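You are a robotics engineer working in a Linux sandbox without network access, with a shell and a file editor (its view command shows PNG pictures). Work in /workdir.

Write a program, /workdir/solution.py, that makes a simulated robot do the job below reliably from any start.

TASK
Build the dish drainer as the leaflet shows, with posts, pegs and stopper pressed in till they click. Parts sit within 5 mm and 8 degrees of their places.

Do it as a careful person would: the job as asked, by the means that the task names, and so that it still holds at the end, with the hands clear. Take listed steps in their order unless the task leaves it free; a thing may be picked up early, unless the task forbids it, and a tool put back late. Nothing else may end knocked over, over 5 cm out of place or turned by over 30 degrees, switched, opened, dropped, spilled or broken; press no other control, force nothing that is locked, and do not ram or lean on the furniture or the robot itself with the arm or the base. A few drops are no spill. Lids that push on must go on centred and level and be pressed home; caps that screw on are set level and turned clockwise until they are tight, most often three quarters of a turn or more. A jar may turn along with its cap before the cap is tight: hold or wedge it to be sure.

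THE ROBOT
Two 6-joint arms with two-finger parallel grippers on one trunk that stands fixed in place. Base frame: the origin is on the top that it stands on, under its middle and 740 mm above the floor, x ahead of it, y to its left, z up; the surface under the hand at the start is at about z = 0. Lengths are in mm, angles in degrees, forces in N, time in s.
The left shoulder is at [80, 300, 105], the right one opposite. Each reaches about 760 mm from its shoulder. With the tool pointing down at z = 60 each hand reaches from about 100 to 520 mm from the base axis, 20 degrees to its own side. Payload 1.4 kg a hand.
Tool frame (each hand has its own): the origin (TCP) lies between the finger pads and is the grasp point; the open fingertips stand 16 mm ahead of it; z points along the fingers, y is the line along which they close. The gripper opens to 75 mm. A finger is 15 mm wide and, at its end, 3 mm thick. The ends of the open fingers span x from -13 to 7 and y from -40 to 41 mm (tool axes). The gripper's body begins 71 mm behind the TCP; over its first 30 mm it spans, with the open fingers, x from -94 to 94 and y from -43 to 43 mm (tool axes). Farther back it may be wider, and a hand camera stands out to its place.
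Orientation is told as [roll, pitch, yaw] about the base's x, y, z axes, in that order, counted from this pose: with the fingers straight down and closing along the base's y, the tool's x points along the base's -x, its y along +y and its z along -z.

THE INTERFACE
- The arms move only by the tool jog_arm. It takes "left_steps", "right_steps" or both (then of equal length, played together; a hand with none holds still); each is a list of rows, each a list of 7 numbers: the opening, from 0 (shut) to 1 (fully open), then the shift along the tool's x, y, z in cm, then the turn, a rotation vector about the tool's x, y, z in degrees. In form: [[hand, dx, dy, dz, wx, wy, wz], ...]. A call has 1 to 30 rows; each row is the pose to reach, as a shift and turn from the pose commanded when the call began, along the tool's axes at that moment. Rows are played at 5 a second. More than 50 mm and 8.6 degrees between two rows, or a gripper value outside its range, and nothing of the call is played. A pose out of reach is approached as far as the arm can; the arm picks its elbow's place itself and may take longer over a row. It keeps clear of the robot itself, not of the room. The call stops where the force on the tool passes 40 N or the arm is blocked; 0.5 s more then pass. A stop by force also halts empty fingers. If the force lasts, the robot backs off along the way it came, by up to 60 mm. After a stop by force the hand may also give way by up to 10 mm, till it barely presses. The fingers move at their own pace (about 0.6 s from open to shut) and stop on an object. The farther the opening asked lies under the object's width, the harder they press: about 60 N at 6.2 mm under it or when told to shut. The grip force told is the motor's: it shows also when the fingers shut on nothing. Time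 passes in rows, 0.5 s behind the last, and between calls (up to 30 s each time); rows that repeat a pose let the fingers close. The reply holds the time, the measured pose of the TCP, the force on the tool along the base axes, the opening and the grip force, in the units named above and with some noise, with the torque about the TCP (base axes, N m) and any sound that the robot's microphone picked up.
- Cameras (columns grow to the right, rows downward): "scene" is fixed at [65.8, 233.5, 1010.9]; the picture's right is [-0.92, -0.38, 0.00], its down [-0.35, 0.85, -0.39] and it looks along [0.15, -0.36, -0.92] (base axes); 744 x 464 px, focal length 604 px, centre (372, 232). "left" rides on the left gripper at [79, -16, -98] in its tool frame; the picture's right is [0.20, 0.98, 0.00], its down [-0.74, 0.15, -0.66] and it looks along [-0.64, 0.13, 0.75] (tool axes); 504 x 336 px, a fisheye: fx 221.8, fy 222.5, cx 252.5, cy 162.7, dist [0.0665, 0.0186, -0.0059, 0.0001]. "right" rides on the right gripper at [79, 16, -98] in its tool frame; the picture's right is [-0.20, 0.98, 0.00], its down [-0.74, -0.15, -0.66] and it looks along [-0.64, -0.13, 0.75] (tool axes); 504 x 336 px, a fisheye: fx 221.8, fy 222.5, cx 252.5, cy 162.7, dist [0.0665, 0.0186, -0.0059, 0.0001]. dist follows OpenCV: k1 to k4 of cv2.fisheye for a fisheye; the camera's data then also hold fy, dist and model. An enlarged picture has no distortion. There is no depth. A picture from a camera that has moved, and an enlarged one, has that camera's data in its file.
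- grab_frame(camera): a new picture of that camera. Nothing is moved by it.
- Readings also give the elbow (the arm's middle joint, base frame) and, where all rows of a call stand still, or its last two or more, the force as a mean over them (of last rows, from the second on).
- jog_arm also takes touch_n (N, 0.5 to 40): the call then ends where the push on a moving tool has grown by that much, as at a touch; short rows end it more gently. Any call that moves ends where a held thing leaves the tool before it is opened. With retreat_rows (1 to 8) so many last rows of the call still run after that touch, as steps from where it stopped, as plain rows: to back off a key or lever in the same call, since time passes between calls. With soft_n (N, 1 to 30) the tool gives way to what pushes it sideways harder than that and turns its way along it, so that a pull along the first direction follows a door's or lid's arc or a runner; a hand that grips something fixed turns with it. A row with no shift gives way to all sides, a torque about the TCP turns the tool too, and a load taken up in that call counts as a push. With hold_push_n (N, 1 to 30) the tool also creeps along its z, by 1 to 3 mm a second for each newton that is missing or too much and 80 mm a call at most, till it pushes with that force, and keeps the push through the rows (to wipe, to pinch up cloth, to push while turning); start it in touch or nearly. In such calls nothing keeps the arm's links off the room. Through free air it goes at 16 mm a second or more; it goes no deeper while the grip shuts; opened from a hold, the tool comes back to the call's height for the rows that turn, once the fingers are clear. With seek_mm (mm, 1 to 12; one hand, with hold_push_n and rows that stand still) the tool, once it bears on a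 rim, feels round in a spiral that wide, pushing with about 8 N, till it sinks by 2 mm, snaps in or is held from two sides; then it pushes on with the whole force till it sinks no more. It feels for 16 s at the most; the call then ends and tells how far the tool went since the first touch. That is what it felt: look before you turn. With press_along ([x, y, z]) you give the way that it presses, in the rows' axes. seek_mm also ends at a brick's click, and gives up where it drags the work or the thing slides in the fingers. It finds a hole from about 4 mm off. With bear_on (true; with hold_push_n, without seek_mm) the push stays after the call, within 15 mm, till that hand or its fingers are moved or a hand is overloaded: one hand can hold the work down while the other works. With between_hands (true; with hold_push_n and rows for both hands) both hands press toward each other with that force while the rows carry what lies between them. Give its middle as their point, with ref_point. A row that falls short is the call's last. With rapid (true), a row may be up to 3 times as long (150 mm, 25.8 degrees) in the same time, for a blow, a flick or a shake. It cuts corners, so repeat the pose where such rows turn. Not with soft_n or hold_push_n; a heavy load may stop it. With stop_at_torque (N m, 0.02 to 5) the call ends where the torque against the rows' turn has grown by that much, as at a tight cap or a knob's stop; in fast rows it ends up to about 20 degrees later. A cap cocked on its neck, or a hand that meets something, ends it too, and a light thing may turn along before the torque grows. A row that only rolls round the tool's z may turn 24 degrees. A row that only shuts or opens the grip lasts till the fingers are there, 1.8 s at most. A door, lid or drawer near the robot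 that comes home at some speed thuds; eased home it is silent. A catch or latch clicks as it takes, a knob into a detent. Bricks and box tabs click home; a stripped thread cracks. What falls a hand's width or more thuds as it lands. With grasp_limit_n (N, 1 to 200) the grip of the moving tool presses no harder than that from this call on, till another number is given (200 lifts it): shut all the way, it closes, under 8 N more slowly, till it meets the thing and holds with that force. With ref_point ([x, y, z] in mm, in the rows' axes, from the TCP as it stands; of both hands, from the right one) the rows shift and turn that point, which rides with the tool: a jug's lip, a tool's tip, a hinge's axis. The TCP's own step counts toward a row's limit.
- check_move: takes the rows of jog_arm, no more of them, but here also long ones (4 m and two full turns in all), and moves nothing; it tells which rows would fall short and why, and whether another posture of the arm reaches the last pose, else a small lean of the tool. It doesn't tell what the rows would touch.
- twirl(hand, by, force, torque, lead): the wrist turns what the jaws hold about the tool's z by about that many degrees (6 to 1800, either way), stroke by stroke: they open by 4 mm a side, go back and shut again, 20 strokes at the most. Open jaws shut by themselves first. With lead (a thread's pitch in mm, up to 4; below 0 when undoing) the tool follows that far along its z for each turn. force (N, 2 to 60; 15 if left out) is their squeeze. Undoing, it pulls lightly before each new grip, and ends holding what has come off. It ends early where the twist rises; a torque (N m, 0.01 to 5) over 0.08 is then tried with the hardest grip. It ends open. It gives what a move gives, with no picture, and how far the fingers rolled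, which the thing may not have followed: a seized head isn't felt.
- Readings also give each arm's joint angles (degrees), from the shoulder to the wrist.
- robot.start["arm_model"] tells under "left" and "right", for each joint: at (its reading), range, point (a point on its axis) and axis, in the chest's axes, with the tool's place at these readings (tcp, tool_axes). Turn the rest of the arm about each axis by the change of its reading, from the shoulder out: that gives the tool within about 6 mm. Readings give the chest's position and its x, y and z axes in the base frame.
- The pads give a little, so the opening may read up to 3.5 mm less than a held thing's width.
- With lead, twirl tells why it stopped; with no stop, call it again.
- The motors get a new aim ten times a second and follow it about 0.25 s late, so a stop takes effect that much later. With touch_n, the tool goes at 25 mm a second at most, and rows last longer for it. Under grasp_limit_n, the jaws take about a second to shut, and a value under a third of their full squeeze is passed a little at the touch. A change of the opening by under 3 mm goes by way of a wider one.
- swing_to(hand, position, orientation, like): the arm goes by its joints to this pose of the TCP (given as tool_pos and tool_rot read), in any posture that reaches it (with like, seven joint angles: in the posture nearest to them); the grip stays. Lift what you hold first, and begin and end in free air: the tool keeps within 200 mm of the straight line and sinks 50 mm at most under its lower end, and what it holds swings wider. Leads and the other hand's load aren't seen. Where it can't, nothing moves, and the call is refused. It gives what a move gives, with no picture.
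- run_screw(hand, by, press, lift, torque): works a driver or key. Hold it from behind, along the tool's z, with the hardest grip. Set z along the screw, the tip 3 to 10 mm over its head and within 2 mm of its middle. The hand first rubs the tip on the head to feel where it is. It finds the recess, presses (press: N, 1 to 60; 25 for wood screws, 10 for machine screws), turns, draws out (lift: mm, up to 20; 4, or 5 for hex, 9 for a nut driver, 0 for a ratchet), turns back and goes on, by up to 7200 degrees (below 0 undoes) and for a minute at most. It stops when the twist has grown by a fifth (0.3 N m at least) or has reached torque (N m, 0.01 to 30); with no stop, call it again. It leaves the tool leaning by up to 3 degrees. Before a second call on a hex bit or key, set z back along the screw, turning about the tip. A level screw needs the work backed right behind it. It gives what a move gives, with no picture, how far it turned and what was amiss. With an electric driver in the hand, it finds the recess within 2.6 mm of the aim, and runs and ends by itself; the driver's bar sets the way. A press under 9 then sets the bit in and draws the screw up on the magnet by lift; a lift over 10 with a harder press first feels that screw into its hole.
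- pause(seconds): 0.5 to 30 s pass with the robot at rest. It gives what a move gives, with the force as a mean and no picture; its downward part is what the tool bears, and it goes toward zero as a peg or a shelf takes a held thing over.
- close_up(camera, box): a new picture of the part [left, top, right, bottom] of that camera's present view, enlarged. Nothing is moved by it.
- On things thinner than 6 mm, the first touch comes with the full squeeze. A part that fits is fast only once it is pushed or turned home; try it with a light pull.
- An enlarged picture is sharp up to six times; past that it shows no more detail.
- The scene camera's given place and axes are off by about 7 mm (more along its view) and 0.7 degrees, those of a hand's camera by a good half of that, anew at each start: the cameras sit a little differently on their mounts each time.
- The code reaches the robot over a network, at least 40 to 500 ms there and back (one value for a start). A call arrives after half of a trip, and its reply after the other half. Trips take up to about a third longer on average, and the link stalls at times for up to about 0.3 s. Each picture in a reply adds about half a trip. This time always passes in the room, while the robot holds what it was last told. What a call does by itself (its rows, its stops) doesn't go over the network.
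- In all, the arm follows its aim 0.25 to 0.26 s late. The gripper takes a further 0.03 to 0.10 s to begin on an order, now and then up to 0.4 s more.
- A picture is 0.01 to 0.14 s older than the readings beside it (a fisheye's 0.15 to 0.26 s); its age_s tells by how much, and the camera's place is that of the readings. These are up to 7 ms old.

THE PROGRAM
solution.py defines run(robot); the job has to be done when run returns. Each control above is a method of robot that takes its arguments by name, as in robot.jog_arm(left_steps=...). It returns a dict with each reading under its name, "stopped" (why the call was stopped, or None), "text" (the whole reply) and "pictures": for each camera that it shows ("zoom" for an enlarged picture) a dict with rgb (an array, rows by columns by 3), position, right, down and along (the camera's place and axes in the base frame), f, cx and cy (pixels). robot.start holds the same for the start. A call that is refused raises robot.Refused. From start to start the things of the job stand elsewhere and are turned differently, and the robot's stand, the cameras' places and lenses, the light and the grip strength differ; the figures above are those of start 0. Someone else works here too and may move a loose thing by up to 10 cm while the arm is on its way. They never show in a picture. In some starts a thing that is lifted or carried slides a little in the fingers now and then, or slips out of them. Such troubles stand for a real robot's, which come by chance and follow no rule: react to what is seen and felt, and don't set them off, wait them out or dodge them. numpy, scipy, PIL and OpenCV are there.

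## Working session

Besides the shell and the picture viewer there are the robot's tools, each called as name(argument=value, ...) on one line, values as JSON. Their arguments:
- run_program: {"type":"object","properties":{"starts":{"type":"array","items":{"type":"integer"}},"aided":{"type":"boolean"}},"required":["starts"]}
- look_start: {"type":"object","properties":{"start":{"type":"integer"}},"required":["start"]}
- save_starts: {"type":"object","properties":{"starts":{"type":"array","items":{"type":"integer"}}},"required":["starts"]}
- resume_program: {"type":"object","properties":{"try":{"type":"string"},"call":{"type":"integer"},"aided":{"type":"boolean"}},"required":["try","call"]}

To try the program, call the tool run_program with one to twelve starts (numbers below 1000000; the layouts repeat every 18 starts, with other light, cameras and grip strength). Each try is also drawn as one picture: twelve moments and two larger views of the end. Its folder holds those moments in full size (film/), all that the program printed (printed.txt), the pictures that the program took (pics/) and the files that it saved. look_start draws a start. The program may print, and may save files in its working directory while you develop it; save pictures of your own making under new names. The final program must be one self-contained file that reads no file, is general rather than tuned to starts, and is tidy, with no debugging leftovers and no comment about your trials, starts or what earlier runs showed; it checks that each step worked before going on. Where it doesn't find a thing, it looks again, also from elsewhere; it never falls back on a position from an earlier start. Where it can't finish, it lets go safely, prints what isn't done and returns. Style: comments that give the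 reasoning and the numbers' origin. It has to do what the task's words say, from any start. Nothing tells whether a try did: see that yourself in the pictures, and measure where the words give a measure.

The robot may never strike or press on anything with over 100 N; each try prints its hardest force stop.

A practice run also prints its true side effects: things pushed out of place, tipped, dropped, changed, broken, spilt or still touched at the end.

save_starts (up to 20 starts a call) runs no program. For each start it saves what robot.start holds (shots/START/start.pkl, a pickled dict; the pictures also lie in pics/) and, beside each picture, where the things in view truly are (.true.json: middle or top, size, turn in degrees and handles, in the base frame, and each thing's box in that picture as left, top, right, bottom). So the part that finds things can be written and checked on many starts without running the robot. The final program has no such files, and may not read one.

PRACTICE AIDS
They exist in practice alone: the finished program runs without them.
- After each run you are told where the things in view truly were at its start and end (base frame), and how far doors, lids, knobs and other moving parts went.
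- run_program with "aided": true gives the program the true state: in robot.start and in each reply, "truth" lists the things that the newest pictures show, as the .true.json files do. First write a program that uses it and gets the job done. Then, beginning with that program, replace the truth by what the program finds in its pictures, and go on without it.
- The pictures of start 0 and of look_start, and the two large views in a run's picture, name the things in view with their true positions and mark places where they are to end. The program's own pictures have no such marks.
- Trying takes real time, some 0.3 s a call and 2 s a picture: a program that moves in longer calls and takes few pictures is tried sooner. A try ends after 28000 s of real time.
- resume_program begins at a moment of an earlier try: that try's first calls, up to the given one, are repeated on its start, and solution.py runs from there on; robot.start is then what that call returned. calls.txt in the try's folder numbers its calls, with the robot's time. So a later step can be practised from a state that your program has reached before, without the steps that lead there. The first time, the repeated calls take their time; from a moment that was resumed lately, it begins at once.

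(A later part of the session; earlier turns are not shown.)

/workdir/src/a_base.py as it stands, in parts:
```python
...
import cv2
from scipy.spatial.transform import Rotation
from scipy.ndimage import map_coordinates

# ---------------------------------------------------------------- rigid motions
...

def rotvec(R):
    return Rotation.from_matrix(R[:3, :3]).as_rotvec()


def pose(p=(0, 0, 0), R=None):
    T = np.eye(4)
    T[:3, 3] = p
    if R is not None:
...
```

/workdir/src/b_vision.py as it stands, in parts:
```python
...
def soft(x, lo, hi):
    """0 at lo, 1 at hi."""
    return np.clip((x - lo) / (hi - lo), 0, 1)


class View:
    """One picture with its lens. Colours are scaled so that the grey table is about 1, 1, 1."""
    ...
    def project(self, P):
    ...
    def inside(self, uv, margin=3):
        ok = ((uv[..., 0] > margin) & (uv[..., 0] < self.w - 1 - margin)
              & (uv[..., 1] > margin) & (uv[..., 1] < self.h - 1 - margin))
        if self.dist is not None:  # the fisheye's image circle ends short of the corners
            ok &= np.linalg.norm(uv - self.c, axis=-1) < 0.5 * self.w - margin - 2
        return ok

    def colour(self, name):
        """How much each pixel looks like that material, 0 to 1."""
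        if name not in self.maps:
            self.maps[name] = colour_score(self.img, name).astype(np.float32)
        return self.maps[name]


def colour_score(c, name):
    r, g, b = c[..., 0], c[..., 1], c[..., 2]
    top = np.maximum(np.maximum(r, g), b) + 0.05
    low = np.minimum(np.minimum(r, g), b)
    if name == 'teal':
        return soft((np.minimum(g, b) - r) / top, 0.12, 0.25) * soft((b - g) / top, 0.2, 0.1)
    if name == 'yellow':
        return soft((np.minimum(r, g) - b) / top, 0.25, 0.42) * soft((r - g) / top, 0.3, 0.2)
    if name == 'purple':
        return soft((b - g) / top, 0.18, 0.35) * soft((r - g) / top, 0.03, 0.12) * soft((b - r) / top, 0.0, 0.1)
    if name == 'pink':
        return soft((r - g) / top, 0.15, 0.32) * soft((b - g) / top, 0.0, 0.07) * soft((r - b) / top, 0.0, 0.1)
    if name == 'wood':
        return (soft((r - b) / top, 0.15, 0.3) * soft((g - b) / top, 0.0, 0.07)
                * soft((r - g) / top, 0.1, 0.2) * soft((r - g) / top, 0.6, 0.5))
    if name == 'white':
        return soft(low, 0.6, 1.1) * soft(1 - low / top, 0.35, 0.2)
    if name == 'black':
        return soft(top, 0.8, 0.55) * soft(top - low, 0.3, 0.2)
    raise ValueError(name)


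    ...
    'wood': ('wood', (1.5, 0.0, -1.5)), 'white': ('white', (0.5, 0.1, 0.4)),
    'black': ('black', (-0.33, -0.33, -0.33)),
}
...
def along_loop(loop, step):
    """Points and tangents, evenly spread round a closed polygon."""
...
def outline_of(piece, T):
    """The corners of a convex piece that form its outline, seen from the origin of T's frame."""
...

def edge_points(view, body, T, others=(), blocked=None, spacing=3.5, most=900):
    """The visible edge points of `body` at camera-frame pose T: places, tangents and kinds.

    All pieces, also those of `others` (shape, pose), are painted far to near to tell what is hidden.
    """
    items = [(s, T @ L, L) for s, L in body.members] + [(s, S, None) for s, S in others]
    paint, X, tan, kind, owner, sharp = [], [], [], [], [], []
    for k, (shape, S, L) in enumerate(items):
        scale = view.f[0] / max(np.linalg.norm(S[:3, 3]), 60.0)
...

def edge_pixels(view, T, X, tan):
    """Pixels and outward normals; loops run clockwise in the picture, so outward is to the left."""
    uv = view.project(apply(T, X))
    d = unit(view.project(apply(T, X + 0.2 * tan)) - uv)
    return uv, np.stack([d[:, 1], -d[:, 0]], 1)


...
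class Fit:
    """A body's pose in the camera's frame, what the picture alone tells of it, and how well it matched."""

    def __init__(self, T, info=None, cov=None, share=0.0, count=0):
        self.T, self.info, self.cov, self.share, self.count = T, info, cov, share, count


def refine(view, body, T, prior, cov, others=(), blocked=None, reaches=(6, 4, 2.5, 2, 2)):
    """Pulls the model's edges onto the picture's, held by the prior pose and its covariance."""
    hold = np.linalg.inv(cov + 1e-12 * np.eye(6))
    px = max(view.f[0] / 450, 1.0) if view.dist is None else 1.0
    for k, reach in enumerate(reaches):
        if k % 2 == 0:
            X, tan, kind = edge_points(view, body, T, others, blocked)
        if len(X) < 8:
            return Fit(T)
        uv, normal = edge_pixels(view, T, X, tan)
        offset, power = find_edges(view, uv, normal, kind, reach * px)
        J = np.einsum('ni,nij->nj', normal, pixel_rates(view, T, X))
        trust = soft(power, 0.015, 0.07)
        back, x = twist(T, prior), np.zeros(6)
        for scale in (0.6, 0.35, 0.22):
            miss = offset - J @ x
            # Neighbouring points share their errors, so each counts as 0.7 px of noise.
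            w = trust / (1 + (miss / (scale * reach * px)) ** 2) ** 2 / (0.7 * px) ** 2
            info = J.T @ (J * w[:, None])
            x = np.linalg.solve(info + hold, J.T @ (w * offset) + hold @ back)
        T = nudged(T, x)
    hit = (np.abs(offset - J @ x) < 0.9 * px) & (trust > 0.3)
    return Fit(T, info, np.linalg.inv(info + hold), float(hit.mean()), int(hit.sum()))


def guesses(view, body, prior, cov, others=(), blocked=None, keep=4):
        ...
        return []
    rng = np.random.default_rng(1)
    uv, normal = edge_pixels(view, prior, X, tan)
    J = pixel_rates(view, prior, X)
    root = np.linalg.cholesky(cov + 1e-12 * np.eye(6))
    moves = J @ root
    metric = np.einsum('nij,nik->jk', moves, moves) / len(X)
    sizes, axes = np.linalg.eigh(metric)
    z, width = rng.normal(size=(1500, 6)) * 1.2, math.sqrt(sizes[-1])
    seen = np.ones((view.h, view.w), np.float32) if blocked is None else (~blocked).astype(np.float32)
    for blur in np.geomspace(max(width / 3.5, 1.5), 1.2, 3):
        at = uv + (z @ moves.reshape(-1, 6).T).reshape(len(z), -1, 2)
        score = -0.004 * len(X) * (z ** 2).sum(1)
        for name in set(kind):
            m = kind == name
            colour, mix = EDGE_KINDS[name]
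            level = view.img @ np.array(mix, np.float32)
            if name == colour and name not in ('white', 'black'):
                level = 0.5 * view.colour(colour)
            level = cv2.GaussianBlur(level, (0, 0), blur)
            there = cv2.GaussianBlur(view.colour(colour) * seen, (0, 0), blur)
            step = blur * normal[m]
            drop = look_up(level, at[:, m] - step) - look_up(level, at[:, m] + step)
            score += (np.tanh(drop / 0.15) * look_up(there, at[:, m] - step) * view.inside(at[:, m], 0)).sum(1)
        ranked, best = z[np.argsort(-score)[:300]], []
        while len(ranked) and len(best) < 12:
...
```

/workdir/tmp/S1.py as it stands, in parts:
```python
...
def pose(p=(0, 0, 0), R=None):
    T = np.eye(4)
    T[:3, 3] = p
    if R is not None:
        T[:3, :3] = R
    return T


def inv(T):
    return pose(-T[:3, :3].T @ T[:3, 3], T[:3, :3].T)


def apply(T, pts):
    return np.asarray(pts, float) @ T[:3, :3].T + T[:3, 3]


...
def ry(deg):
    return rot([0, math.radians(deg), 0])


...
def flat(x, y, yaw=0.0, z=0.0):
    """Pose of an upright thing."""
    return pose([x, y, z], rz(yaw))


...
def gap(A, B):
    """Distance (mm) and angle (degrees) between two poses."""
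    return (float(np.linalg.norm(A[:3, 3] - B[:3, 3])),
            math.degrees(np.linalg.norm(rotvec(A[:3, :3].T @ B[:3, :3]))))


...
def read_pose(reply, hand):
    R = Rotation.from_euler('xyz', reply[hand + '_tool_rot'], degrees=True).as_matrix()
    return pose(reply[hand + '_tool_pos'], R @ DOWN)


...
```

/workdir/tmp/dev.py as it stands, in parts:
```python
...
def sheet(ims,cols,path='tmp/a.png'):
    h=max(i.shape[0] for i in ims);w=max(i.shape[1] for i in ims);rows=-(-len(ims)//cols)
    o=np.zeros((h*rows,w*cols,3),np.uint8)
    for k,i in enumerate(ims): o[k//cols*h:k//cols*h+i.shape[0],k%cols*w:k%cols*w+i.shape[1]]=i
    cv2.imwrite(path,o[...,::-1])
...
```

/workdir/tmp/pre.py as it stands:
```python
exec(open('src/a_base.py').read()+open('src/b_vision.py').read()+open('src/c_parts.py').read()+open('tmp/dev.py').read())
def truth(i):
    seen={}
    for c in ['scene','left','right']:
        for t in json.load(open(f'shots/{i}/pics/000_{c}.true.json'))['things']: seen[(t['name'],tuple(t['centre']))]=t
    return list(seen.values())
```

View /workdir/tmp/a.png

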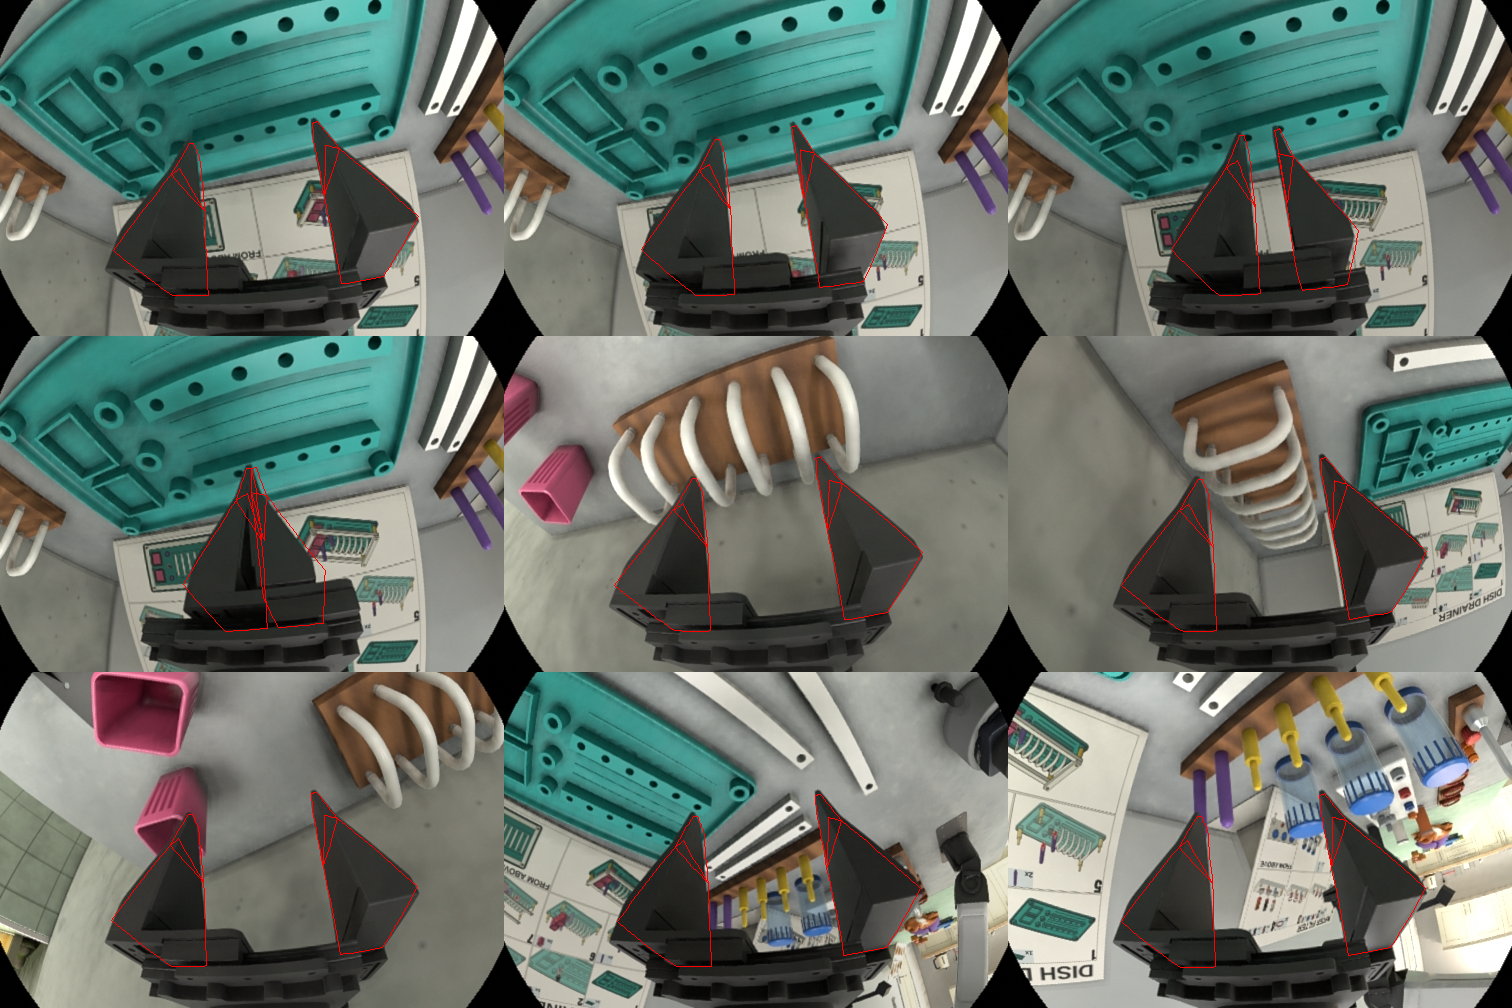

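```bash
cd /workdir; cat > tmp/s3.py <<'E'
exec(open('tmp/pre.py').read())
from scipy.optimize import least_squares
cams=pickle.load(open('tmp/cams.pkl','rb')); print(type(cams), type(cams[0]))
C={1:dict(TL=(223,77),TR=(431,16),BL=(270,195)),6:dict(TL=(349,18),TR=(538,49),BL=(345,133),BR=(499,155)),13:dict(TL=(373,7),TR=(584,26),BL=(362,124),BR=(539,149)),
4:dict(TL=(372,19),TR=(536,78),BR=(495,181)),10:dict(TL=(42,164),BL=(180,281),BR=(336,122)),14:dict(TR=(568,112),BR=(484,198),BL=(382,107)),16:dict(TL=(177,103),BL=(248,218),TR=(399,2)),15:dict(TL=(429,31),TR=(572,124),BR=(516,208)),5:dict(TL=(176,137),BL=(235,275))}
V={i:View(pickle.load(open(f'shots/{i}/start.pkl','rb'))['pictures']['scene']) for i in C}
def res(p):
    W,H,lean,z=p[:4]; out=[]
    for k,i in enumerate(C):
        T=flat(*p[4+3*k:7+3*k],z)@pose(R=ry(lean))
        for n,uv in C[i].items():
            out+=list(V[i].project(apply(inv(cams[i])@T,[0,W/2*(1 if n[1]=='L' else -1),H*(n[0]=='T')]))-uv)
        out.append(p[6+3*k]*0.02)
    return np.array(out+[z*0.05])
r=least_squares(res,[420,297,30,0]+[520,-200,0]*len(C),loss='soft_l1')
print(r.x[:4],r.fun)
for k,i in enumerate(C):
    t=[t for t in truth(i) if t['name']=='drip tray'][0]; print(i,r.x[4+3*k:7+3*k],t['centre'],t['yaw'])
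E
python3 tmp/s3.py
```

```text
<class 'dict'> <class 'numpy.ndarray'>
[438.65 329.51  26.29 -71.04] [ -1.05  -0.15   0.04   0.3    1.77  -0.18  -0.02   0.18   3.33   3.44  -0.01  -0.67  -0.84  -1.79  -0.63   0.11   0.36  -1.26  -4.68   4.04   3.21   1.36  -0.19  -2.16   0.06  -2.79  -0.59   4.15
  -0.    -0.07   0.44   0.03   0.74  -0.17  -3.2    1.69   0.22  -1.17  -0.03   0.14  -0.13   0.55   3.16  -1.   -16.97  -0.01   2.65  -1.36  -0.     0.43 -19.37   0.88  -0.06   0.08   0.48   1.05
  -0.49 -13.36   0.04   0.04  -0.08  -0.3    0.09   0.17  -0.02  -3.55]
1 [ 574.83 -137.     -0.78] [419.0, -106.0, 11.0] -90.0
6 [ 562.55 -301.6     5.56] [401.0, -317.0, 11.0] -88.0
13 [ 573.47 -405.31    3.18] [385.0, -305.0, 11.0] -84.0
4 [ 533.52 -369.43    1.3 ] [363.0, -371.0, 11.0] -92.0
10 [555.25 -72.88  -1.7 ] [399.0, -71.0, 11.0] -89.0
14 [588.45  71.89  -0.41] [410.0, -50.0, 11.0] -91.0
16 [ 567.79 -334.66   -3.15] [412.0, -256.0, 11.0] -87.0
15 [ 575.64 -309.22    2.18] [405.0, -304.0, 11.0] -88.0
5 [ 613.91 -333.27   -0.8 ] [363.0, -258.0, 11.0] -87.0
```

```bash
cd /workdir; cat > tmp/s3.py <<'E'
exec(open('tmp/pre.py').read())
from scipy.optimize import least_squares
cams=pickle.load(open('tmp/cams.pkl','rb'))
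C={1:dict(TL=(223,77),TR=(431,16),BL=(270,195)),6:dict(TL=(349,18),TR=(538,49),BL=(345,133),BR=(499,155)),13:dict(TL=(373,7),TR=(584,26),BL=(362,124),BR=(539,149)),
4:dict(TL=(372,19),TR=(536,78),BR=(495,181)),10:dict(TL=(42,164),BL=(180,281),BR=(336,122)),14:dict(TR=(568,112),BR=(484,198),BL=(382,107)),16:dict(TL=(177,103),BL=(248,218),TR=(399,2)),15:dict(TL=(429,31),TR=(572,124),BR=(516,208)),5:dict(TL=(176,137),BL=(235,275))}
V={i:View(pickle.load(open(f'shots/{i}/start.pkl','rb'))['pictures']['scene']) for i in C}
ims=[]
for i in C:
    def TT(p): return flat(*p[3:6],1)@pose(R=ry(p[2]))
    def res(p):
        W,H,lean=p[:3]; out=[]; T=TT(p)
        for n,uv in C[i].items():
            out+=list(V[i].project(apply(inv(cams[i])@T,[0,W/2*(1 if n[1]=='L' else -1),H*(n[0]=='T')]))-uv)
        return np.array(out+[(W-420)*.01,(H-297)*.01,p[5]*.05])
    r=least_squares(res,[420,297,30,520,-200,0]); t=[t for t in truth(i) if t['name']=='drip tray'][0]
    print(i,r.x,np.abs(r.fun).max().round(1),t['centre'],t['yaw'])
    im=np.ascontiguousarray(V[i].rgb).copy(); W,H=r.x[:2]
    uv=V[i].project(apply(inv(cams[i])@TT(r.x),[[0,W/2,0],[0,W/2,H],[0,-W/2,H],[0,-W/2,0]]))
    cv2.polylines(im,[np.round(uv).astype(np.int32)],True,(255,0,0)); ims.append(im)
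sheet(ims,3)
E
python3 tmp/s3.py
```

```text
1 [ 437.83  282.53   38.27  546.8  -138.51   -0.57] 0.2 [419.0, -106.0, 11.0] -90.0
6 [ 418.71  297.26   32.97  532.08 -298.98    5.25] 1.8 [401.0, -317.0, 11.0] -88.0
13 [ 422.47  327.41   23.74  540.26 -401.44    3.41] 2.8 [385.0, -305.0, 11.0] -84.0
4 [ 479.58  305.34   78.27  500.04 -345.86    0.74] 0.6 [363.0, -371.0, 11.0] -92.0
10 [405.1  357.57  13.65 523.35 -57.92  -1.32] 1.8 [399.0, -71.0, 11.0] -89.0
14 [363.99 302.1   77.84 543.32  32.02   5.19] 0.6 [410.0, -50.0, 11.0] -91.0
16 [ 361.49  447.89    1.55  532.88 -293.61   -5.31] 1.5 [412.0, -256.0, 11.0] -87.0
15 [ 611.75  453.68  105.03  560.09 -246.85    2.59] 1.9 [405.0, -304.0, 11.0] -88.0
5 [ 420.    294.34   25.71  522.18 -258.56   -0.04] 0.0 [363.0, -258.0, 11.0] -87.0
```

View /workdir/tmp/a.png

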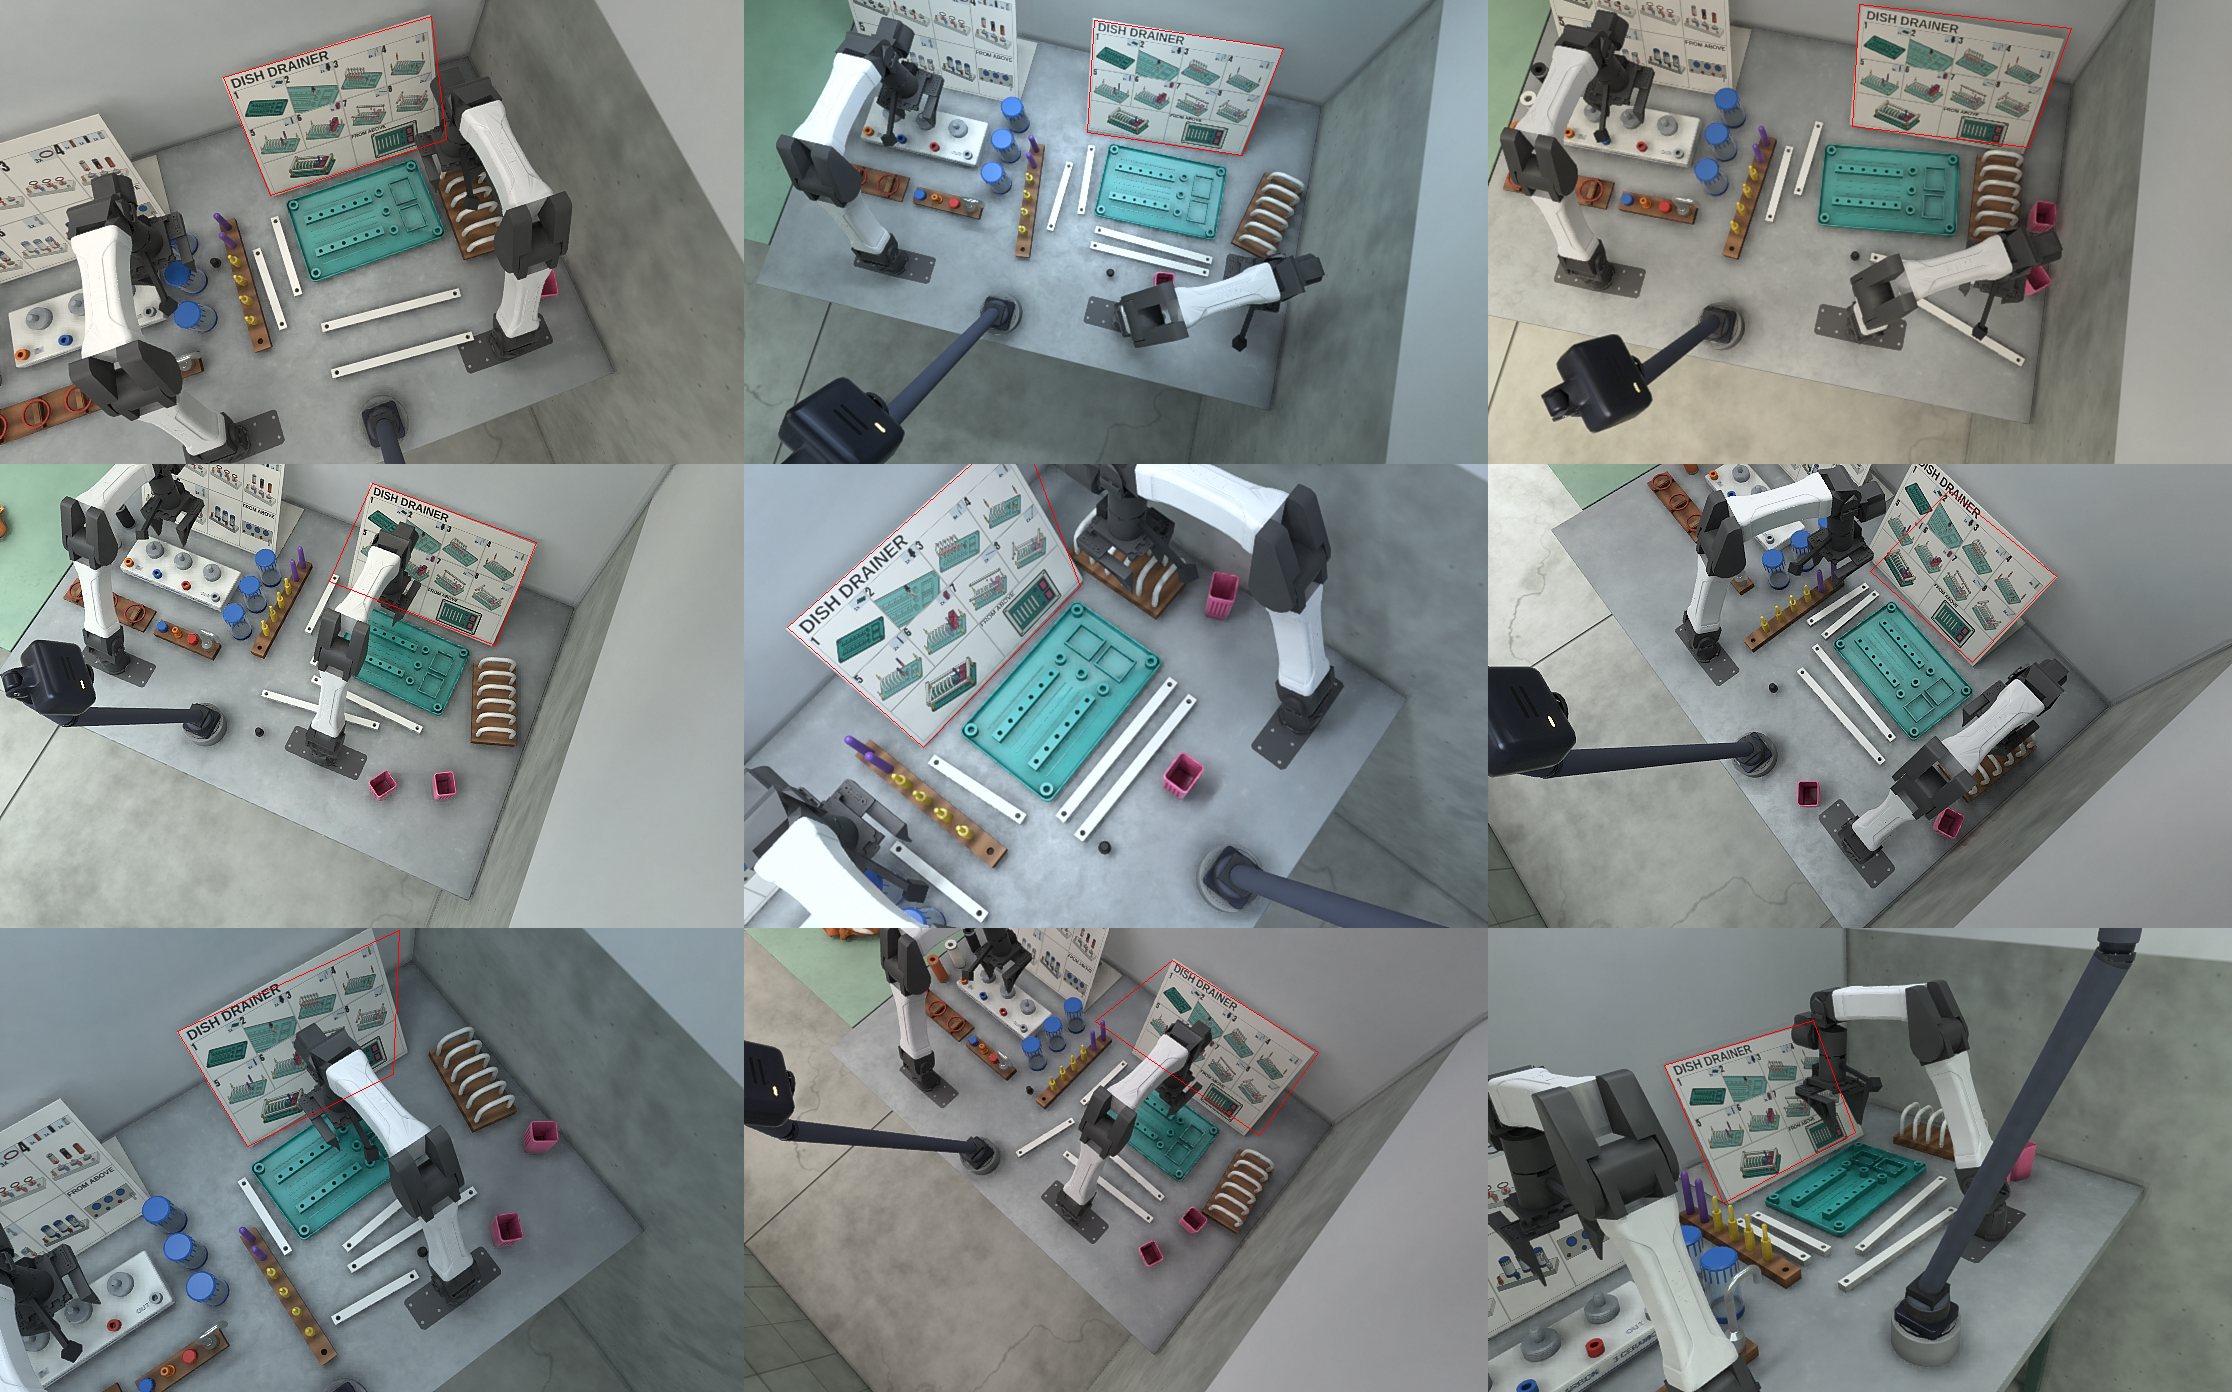

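```bash
cd /workdir; python3 tmp/an5.py 2>&1 | tail -40; python3 - <<'E'
import pickle
log=pickle.load(open('runs/007_start5/log.pkl','rb'))
for t,r in log[1:4]: print(t,{k:v for k,v in r.items() if k not in('truth','pictures','cmd')})
E
```

```text
right mount scatter [0.52 0.41 0.46 0.05 0.07 0.08] [ 79.48  16.62 -98.13]
0 rms [1.48 0.9  2.35 0.29 0.44 0.26] loo [1.68 0.96 2.43 0.32 0.46 0.27]
     tool [ 0.23 -1.42 -3.96  0.11  0.13 -3.63] world [ 1.46 -8.95 -3.52 -2.85  0.81 -0.02] 
     rest []
1 rms [0.65 0.48 0.33 0.08 0.16 0.12] loo [0.75 0.53 0.36 0.09 0.18 0.13]
     tool [-0.38 -0.37 -4.88 -0.09 -0.01 -1.94] world [ 5.13 -0.08 -4.92  0.03 -0.37  1.23] 
     rest [-0.35  0.36  0.11  2.19  2.23 -0.89]
2 rms [0.65 0.47 0.33 0.08 0.12 0.13] loo [0.77 0.52 0.38 0.09 0.14 0.13]
     tool [ 1.   -0.43 -2.73 -0.07  0.33 -1.97] world [ 5.17  0.18 -2.36  0.07 -0.4   1.23] 
     rest [-0.36  0.26  0.23  2.12  2.24 -0.87  0.03 -0.02  0.74  1.01  0.12]
3 rms [0.45 0.41 0.25 0.06 0.07 0.1 ] loo [0.54 0.49 0.3  0.07 0.09 0.11]
     tool [ 1.11 -0.39 -0.93 -0.08  0.29 -1.92] world [ 5.2  -1.06 -1.23  0.01 -0.28  1.3 ] 
     rest [-0.3  -0.02  0.21  2.31  2.26 -0.75  0.07 -0.08  0.87  0.84  0.29 -0.12 -0.04 -0.02 -0.05 -0.1  -0.05]
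4 rms [0.6  0.43 0.31 0.07 0.1  0.11] loo [0.74 0.5  0.37 0.09 0.12 0.13]
     tool [ 0.27 -0.43 -1.46 -0.1   0.06 -2.13] world [ 5.82  0.71  0.    0.08 -0.37  0.91] 
     rest [-0.59  0.46  0.7   0.69  0.34 -0.84 -0.14  0.18  0.2   0.53  0.17  0.05  0.51  0.16  0.57 -1.09  0.17  1.11  0.93  1.96  0.81 -0.    0.1 ]
5 rms [0.43 0.35 0.24 0.05 0.07 0.09] loo [0.55 0.42 0.31 0.07 0.09 0.12]
     tool [ 0.56 -0.34 -0.33 -0.09  0.09 -2.  ] world [ 4.18 -0.54  0.33  0.04 -0.26  1.37] 
     rest [-0.14  0.31  0.34  0.98  0.78 -0.78 -0.18  0.25  0.35  0.42  0.32 -0.12 -0.04 -0.01 -0.04 -0.09 -0.03 -0.26 -0.24  0.48  0.48 -0.88  0.18  1.    0.82  1.54  0.31 -0.01  0.03]
left mount scatter [0.37 0.24 0.24 0.06 0.03 0.05] [ 79.3  -16.75 -97.63]
0 rms [0.72 0.91 0.46 0.11 0.09 0.2 ] loo [1.06 1.17 0.54 0.12 0.1  0.22]
     tool [ 0.67 -0.41 -6.12  0.25  0.22  0.13] world [ 1.58 -8.09 -7.25  0.15 -0.82  0.93] 
     rest []
1 rms [0.62 0.69 0.58 0.09 0.08 0.2 ] loo [0.9  0.9  0.73 0.11 0.09 0.22]
     tool [ 0.53 -0.27 -6.58  0.26  0.19  0.25] world [-0.97 -8.13  0.81 -0.72 -1.11  0.41] 
     rest [-0.25  0.94  0.79 -0.94  0.54  0.29]
2 rms [0.65 0.65 0.52 0.1  0.06 0.18] loo [1.02 0.87 0.8  0.17 0.1  0.21]
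     tool [ 0.04 -0.32 -5.91  0.28 -0.    0.21] world [-0.75 -8.49  0.13 -0.6  -0.97  0.39] 
     rest [-0.29  0.4   1.92 -0.68  0.55  0.24  0.04 -0.42  0.44 -0.78  0.33]
3 rms [0.53 0.49 0.38 0.09 0.07 0.12] loo [0.91 0.78 0.74 0.14 0.11 0.16]
     tool [ 0.71 -0.33 -5.15  0.24  0.1   0.11] world [-2.07 -5.02 -0.61  0.39  0.03  0.53] 
     rest [-0.03 -0.79  0.89 -1.04  0.38  0.22  0.08 -0.03  0.39  0.53  0.15 -0.07 -0.07 -0.01 -0.   -0.31 -0.15]
4 rms [0.6  0.62 0.48 0.08 0.07 0.14] loo [0.99 0.88 1.   0.11 0.15 0.22]
     tool [-0.61 -0.34 -4.67  0.26 -0.18  0.08] world [-2.35 -7.8   0.75 -0.67 -0.91 -0.1 ] 
     rest [ 0.16  1.02  1.08 -0.47  0.45  0.36 -0.38  0.16 -0.34 -0.94  0.21 -0.98 -0.18  0.77  0.45 -0.66  0.42 -0.45  0.98  0.2   0.6  -0.09 -0.16]
5 rms [0.47 0.49 0.36 0.08 0.06 0.1 ] loo [0.9  0.81 1.19 0.12 0.16 0.2 ]
     tool [ 0.   -0.43 -3.22  0.26 -0.24  0.  ] world [-2.56 -6.54  0.07  0.14  0.07  0.15] 
     rest [ 0.14 -0.63  0.42 -0.4   0.87  0.3  -0.29  0.46 -0.39 -0.02  0.19 -0.07 -0.07  0.    0.01 -0.29 -0.15 -0.26 -0.41  0.75  0.53 -0.67  0.48 -0.59  0.99 -0.25  0.76  0.   -0.2 ]
swing {'stopped': None, 't': 1.0, 'left_tool_pos': [399.9, 296.8, 126.3], 'left_tool_rot': [-0.4, -0.4, 0.5], 'left_ft_force': [0.1, 0.0, -0.3], 'left_wrist_torque': [0.01, 0.03, 0.0], 'left_grip_width': 74.7, 'left_grasp_force': 0.0, 'left_joint angles': [0.2, 24.8, 0.0, 73.9, 80.8, 89.6, 0.7], 'left_elbow': [192.5, 300.6, 348.1], 'right_tool_pos': [384.1, -250.2, 130.0], 'right_tool_rot': [0.1, -8.1, 1.2], 'right_ft_force': [3.6, 1.0, 0.5], 'right_wrist_torque': [0.0, 0.06, 0.02], 'right_grip_width': 74.9, 'right_grasp_force': 0.0, 'right_joint angles': [8.2, 14.4, 0.0, 86.3, 71.2, 90.9, 7.0], 'right_elbow': [144.2, -290.4, 361.2], 'chest position': [0.0, 0.0, 104.9],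 'chest axes': [[1.0, 0.0, 0.0], [0.0, 1.0, 0.0], [0.0, 0.0, 1.0]]}
go {'stopped': None, 't': 2.1, 'left_tool_pos': [399.9, 296.8, 126.3], 'left_tool_rot': [-0.4, -0.4, 0.5], 'left_ft_force': [-0.2, -0.6, 0.2], 'left_wrist_torque': [-0.04, -0.02, -0.04], 'left_grip_width': 74.7, 'left_grasp_force': 0.1, 'left_joint angles': [0.2, 24.8, 0.0, 73.9, 80.8, 89.6, 0.7], 'left_elbow': [192.5, 300.6, 348.1], 'right_tool_pos': [360.5, -232.2, 68.2], 'right_tool_rot': [-0.4, -12.2, 1.1], 'right_ft_force': [4.1, 1.1, -0.7], 'right_wrist_torque': [-0.01, 0.02, 0.03], 'right_grip_width': 74.9, 'right_grasp_force': 0.1, 'right_joint angles': [12.6, 7.5, 0.0, 108.7, 51.9, 92.8, 11.3], 'right_elbow': [111.2, -284.8, 367.8], "right joints allow a turn about the tool's z of": [110.0, -140.0], 'chest position': [0.0, 0.0, 104.9], 'chest axes': [[1.0, 0.0, 0.0], [0.0, 1.0, 0.0], [0.0, 0.0, 1.0]], 'hand': 'right'}
creep {'stopped': None, 't': 3.2, 'left_tool_pos': [399.9, 296.9, 126.3], 'left_tool_rot': [-0.4, -0.4, 0.5], 'left_ft_force': [-0.9, -0.6, -0.3], 'left_mean force': [-0.36, -0.16, -0.01], 'left_wrist_torque': [0.01, 0.01, -0.03], 'left_grip_width': 74.7, 'left_grasp_force': 0.0, 'left_joint angles': [0.2, 24.8, 0.0, 73.9, 80.8, 89.6, 0.7], 'left_elbow': [190.8, 298.7, 344.5], 'right_tool_pos': [368.2, -231.6, 68.1], 'right_tool_rot': [0.0, -14.3, 0.5], 'right_ft_force': [2.7, -0.3, 0.1], 'right_mean force': [3.77, 0.61, 0.8], 'right_wrist_torque': [0.0, 0.02, 0.04], 'right_grip_width': 74.9, 'right_grasp_force': 0.1, 'right_joint angles': [12.5, 7.3, 0.0, 109.1, 49.6, 92.9, 11.6], 'right_elbow': [113.3, -288.7, 368.9], 'chest position': [0.0, 0.0, 104.9], 'chest axes': [[1.0, 0.0, 0.0], [0.0, 1.0, 0.0], [0.0, 0.0, 1.0]], 'hand': 'right'}
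```

```bash
cd /workdir; cat > src/d_arm.py <<'E'


# ---------------------------------------------------------------- the arms' build
# Lengths and limits follow from robot.start["arm_model"]. The six angles (base, shoulder, elbow,
# wrist pitch, wrist roll, spin) are counted from the pose in which all links point straight up.

BASES = {'left': np.array([60.0, 300, 0]), 'right': np.array([60.0, -300, 0])}
SHOULDER_AT, UPPER, FORE, WRIST = (20.0, 0.0, 105.0), 264.0, 252.3, 73.7
TOOL_AT = np.array([44.0, 0.0, 166.3])
CHAIN = [((0, 0, 0), 2), (SHOULDER_AT, 1), ((0, 0, UPPER), 1), ((0, 0, FORE), 1), ((0, 0, WRIST), 0), ((0, 0, 0), 2)]
JOINT_LOW = np.radians([-148, -88, 12, -74, -88, -118])   # the elbow stays short of straight
JOINT_HIGH = np.radians([148, 118, 161, 101.8, 88, 118])


def links(base, q):
    """Frames of the six joints and of the tool, for one set of angles or a stack of them."""
    T, frames = pose(base), []
    for k, (step, axis) in enumerate(CHAIN):
        turn = np.tile(pose(step), q.shape[:-1] + (1, 1))
        i, j = (axis + 1) % 3, (axis + 2) % 3
        turn[..., i, i] = turn[..., j, j] = np.cos(q[..., k])
        turn[..., j, i] = np.sin(q[..., k])
        turn[..., i, j] = -turn[..., j, i]
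        T = T @ turn
        frames.append(T)
    return frames + [T @ pose(TOOL_AT)]


def angles(base, T):
    """The angles that put the tool at T (or a stack of poses). Out of reach, the elbow's is 0."""
    R = T[..., :3, :3]
    W = T[..., :3, 3] - R @ TOOL_AT - base
    heading = np.arctan2(W[..., 1], W[..., 0])
    c, s = np.cos(heading)[..., None], np.sin(heading)[..., None]
    ahead, side = c * R[..., 0, :] + s * R[..., 1, :], c * R[..., 1, :] - s * R[..., 0, :]
    pitch = np.arctan2(ahead[..., 2], R[..., 2, 2]) % (2 * np.pi)
    r = np.hypot(W[..., 0], W[..., 1]) - WRIST * np.sin(pitch) - SHOULDER_AT[0]
    z = W[..., 2] - WRIST * np.cos(pitch) - SHOULDER_AT[2]
    elbow = np.arccos(np.clip((r * r + z * z - UPPER ** 2 - FORE ** 2) / (2 * UPPER * FORE), -1, 1))
    shoulder = np.arctan2(r, z) - np.arctan2(FORE * np.sin(elbow), UPPER + FORE * np.cos(elbow))
    return np.stack([heading, shoulder, elbow, pitch - shoulder - elbow,
                     -np.arcsin(np.clip(side[..., 2], -1, 1)), np.arctan2(side[..., 0], side[..., 1])], -1)


def leeway(q):
    """Degrees to the nearest joint limit."""
    return np.degrees(np.minimum(q - JOINT_LOW, JOINT_HIGH - q).min(-1))


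def joint_rates(base, q, point):
    """Velocity of a point on the tool and the tool's turn, per joint: 6 by 6, in base axes."""
    frames = links(base, q)
    axes = np.array([frames[k][:3, axis] for k, (_, axis) in enumerate(CHAIN)])
    return np.vstack([np.cross(axes, point - np.array([F[:3, 3] for F in frames[:6]])).T, axes.T])
E
cat > tmp/s4.py <<'E'
exec(open('tmp/pre.py').read()); exec(open('src/d_arm.py').read())
for f in ('runs/007_start5/log.pkl','runs/005_start8/log.pkl'):
  log=pickle.load(open(f,'rb')); E=[];Tq=[];D=[]
  for t,r in log[1:]:
    if 'right_mean force' in r and 'cmd' in r and r.get('hand')=='right':
        T=read_pose(r,'right'); q=angles(BASES['right'],T); qc=angles(BASES['right'],r['cmd'])
        assert gap(links(BASES['right'],q)[6],T)[0]<1e-6
        J=joint_rates(BASES['right'],q,T[:3,3])
        tau=J.T@np.r_[np.array(r['right_mean force'])/1000,r['right_wrist_torque']]
        E.append(qc-q);Tq.append(tau); D.append(np.degrees(q)-np.array(r['right_joint angles'])[[0,1,3,4,5,6]]*[1,1,1,1,-1,1])
  E=np.array(E);Tq=np.array(Tq); print(len(E),np.mean(D,0),np.std(D,0))
  for j in range(6):
    a,b=np.polyfit(E[:,j],Tq[:,j],1); print(j,'K %.1f b %.2f corr %.2f'%(a,b,np.corrcoef(E[:,j],Tq[:,j])[0,1]),np.degrees(np.percentile(E[:,j],[5,25,50,75,95])))
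E
python3 tmp/s4.py
```

```text
79 [ -0.01   0.   -13.71  13.71  95.04   0.  ] [0.04 0.04 0.05 0.05 8.26 0.04]
0 K 1.4 b 0.01 corr 0.04 [-0.17 -0.05  0.    0.2   0.29]
1 K 18.1 b 0.06 corr 0.23 [-0.24 -0.19  0.03  0.14  0.33]
2 K 19.3 b -0.04 corr 0.08 [-0.38 -0.17 -0.1   0.    0.25]
3 K 15.8 b -0.04 corr 0.14 [-0.65 -0.33 -0.24 -0.04  0.33]
4 K -4.3 b 0.01 corr -0.40 [-0.46 -0.19  0.18  0.34  0.41]
5 K -2.7 b -0.00 corr -0.47 [-0.68  0.18  0.25  0.72  0.8 ]
32 [  0.    -0.01 -13.69  13.69  91.4   -0.  ] [ 0.03  0.05  0.08  0.06 15.35  0.05]
0 K -16.9 b 0.02 corr -0.28 [-0.23 -0.14 -0.03 -0.    0.12]
1 K 19.3 b 0.16 corr 0.17 [-0.31 -0.19 -0.    0.13  0.39]
2 K -73.9 b -0.07 corr -0.33 [-0.5  -0.33 -0.08  0.04  0.18]
3 K 20.3 b -0.06 corr 0.15 [-0.34 -0.16  0.13  0.45  0.62]
4 K -5.3 b 0.00 corr -0.47 [-0.55 -0.37 -0.27  0.34  0.46]
5 K 2.6 b 0.03 corr 0.22 [-0.86 -0.68 -0.41  0.22  0.58]
```

```bash
cd /workdir; python3 - <<'E'
import re
s=open('src/a_base.py').read()
s=s.replace("from scipy.spatial.transform import Rotation\nfrom scipy.ndimage import map_coordinates\n","from scipy.linalg import block_diag\nfrom scipy.spatial.transform import Rotation\n")
s=s.replace('''def rotvec(R):
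    return Rotation.from_matrix(R[:3, :3]).as_rotvec()
''','''def rotvec(R):
    v = 0.5 * np.array([R[2, 1] - R[1, 2], R[0, 2] - R[2, 0], R[1, 0] - R[0, 1]])
    sine, cosine = math.sqrt(v @ v), 0.5 * (R[0, 0] + R[1, 1] + R[2, 2] - 1)
    if cosine < -0.9:  # near half a turn, v loses the axis
        return Rotation.from_matrix(R[:3, :3]).as_rotvec()
    return v * math.atan2(sine, cosine) / max(sine, 1e-15)
''')
open('src/a_base.py','w').write(s)

s=open('src/b_vision.py').read()
a=s.index('def edge_points('); b=s.index('def edge_pixels(')
s=s[:a]+'''def silhouettes(view, shape, S):
    """For each piece of a shape at camera-frame pose S: its distance, its outline, and that in pixels."""
    found = []
    for piece in shape.pieces:
        loop = outline_of(piece, S)
        if loop is not None:
            # A fisheye bends long edges, so these get points in between.
            dense = np.linspace(loop, np.roll(loop, -1, 0), 8 if np.ptp(loop, axis=0).max() > 40 else 1, False, axis=1)
            uv = view.project(apply(S, dense.reshape(-1, 3)))
            far = np.linalg.norm(apply(S, piece.mean(0))) + 1e4 * shape.low
            found.append((far, loop, np.round(np.clip(uv, -4000, 4000) * 16).astype(np.int32)))
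    return found


def edge_points(view, body, T, others=(), blocked=None, spacing=3.5, most=900):
    """The visible edge points of `body` at camera-frame pose T: places, tangents and kinds.

    All pieces, also those of `others` (colour, silhouettes), are painted far to near to tell what is hidden.
    """
    layers = [(s.colour, silhouettes(view, s, T @ L)) for s, L in body.members] + list(others)
    X, tan, kind, owner, sharp = [], [], [], [], []
    for k, (shape, L) in enumerate(body.members):
        eye = inv(T @ L)[:3, 3]
        loops = [(loop, shape.colour, False) for _, loop, _ in layers[k][1] if shape.outline]
        loops += [(loop[::-1], name, True) for loop, name in shape.faces if eye[2] > loop[0, 2] + 5]
        for loop, name, is_face in loops:
            p, t = along_loop(loop, spacing * max(np.linalg.norm(eye), 60.0) / view.f[0])
            X.append(apply(L, p))
            tan.append(t @ L[:3, :3].T)
            kind += [name] * len(p)
            owner += [k + 1] * len(p)
            sharp += [is_face] * len(p)
    if not X:
        return np.zeros((0, 3)), np.zeros((0, 3)), np.array([], str)
    ids = np.zeros((view.h, view.w), np.uint8)
    paint = [(far, k + 1, uv) for k, (_, pieces) in enumerate(layers) for far, _, uv in pieces]
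    for _, k, uv in sorted(paint, key=lambda item: -item[0]):
        cv2.fillPoly(ids, [uv], k, shift=4)
    if blocked is not None:
        ids[blocked] = 255
    X, tan, kind, owner, sharp = np.vstack(X), np.vstack(tan), np.array(kind), np.array(owner), np.array(sharp)
    uv, normal = edge_pixels(view, T, X, tan)
    ok = view.inside(uv) & (apply(T, X)[:, 2] > 5)

    def id_at(offset):
        px = np.round(uv + offset * normal).astype(int)
        return ids[np.clip(px[:, 1], 0, view.h - 1), np.clip(px[:, 0], 0, view.w - 1)]

    inner, outer = id_at(-1.5), id_at(2.2)
    colours = np.array([''] + [colour for colour, _ in layers] + [''] * (255 - len(layers)))
    ok &= (inner == owner) & (outer != 255)
    ok &= np.where(sharp, (outer == owner) | (outer == 0) | (colours[outer] == 'teal'),
                   colours[outer] != colours[owner])
    keep = np.flatnonzero(ok)
    if len(keep) > most:
        keep = keep[np.linspace(0, len(keep) - 1, most).astype(int)]
    return X[keep], tan[keep], kind[keep]


'''+s[b:]
s=s.replace('''    """A body's pose in the camera's frame, what the picture alone tells of it, and how well it matched."""

    def __init__(self, T, info=None, cov=None, share=0.0, count=0):
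        self.T, self.info, self.cov, self.share, self.count = T, info, cov, share, count
''','''    """A body's pose in the camera's frame, and the share and count of its edge points that matched.

    `info` and `pull` are what the picture alone tells: curvature and slope of its log-likelihood at T.
    """

    def __init__(self, T, info=None, pull=None, share=0.0, count=0):
        self.T, self.info, self.pull, self.share, self.count = T, info, pull, share, count
''')
s=s.replace("return Fit(T, info, np.linalg.inv(info + hold), float(hit.mean()), int(hit.sum()))","return Fit(T, info, J.T @ (w * (offset - J @ x)), float(hit.mean()), int(hit.sum()))")
s=s.replace('''    z, width = rng.normal(size=(1500, 6)) * 1.2, math.sqrt(sizes[-1])
''','''    z, width = rng.normal(size=(1500, 6)) * 1.2, math.sqrt(sizes[-1])
    if width < 1.5:  # within the reach of a plain refinement
        return []
''')
s=s.replace('''    if name == 'white':
        return soft(low''','''    if name == 'blue':
        return soft((b - r) / top, 0.35, 0.5) * soft((b - g) / top, 0.15, 0.25) * soft((g - r) / top, 0.05, 0.15)
    if name == 'paper':
        return soft(low, 0.5, 0.9) * soft((r - b) / top, 0.0, 0.05) * soft((r - b) / top, 0.3, 0.2)
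    if name == 'white':
        return soft(low''')
s=s.replace("'black': ('black', (-0.33, -0.33, -0.33)),","'black': ('black', (-0.33, -0.33, -0.33)), 'paper': ('paper', (1.5, 0.5, -1.5)),")
s=s.replace("name not in ('white', 'black')","name not in ('white', 'black', 'paper')")
open('src/b_vision.py','w').write(s)
E
cat > tmp/s5.py <<'E'
exec(open('tmp/pre.py').read())
cams=pickle.load(open('tmp/cams.pkl','rb')); ims=[]
for i in (0,3,5,6,9,11,13,15,16):
    v=View(pickle.load(open(f'shots/{i}/start.pkl','rb'))['pictures']['scene'])
    ims.append((np.dstack([v.colour('paper'),v.colour('white')*0.5,v.colour('blue')])*255).astype(np.uint8)[::1,::1])
sheet([cv2.resize(i,None,fx=.66,fy=.66,interpolation=cv2.INTER_AREA) for i in ims],3)
E
python3 tmp/s5.py
```

```text
(no output)
```

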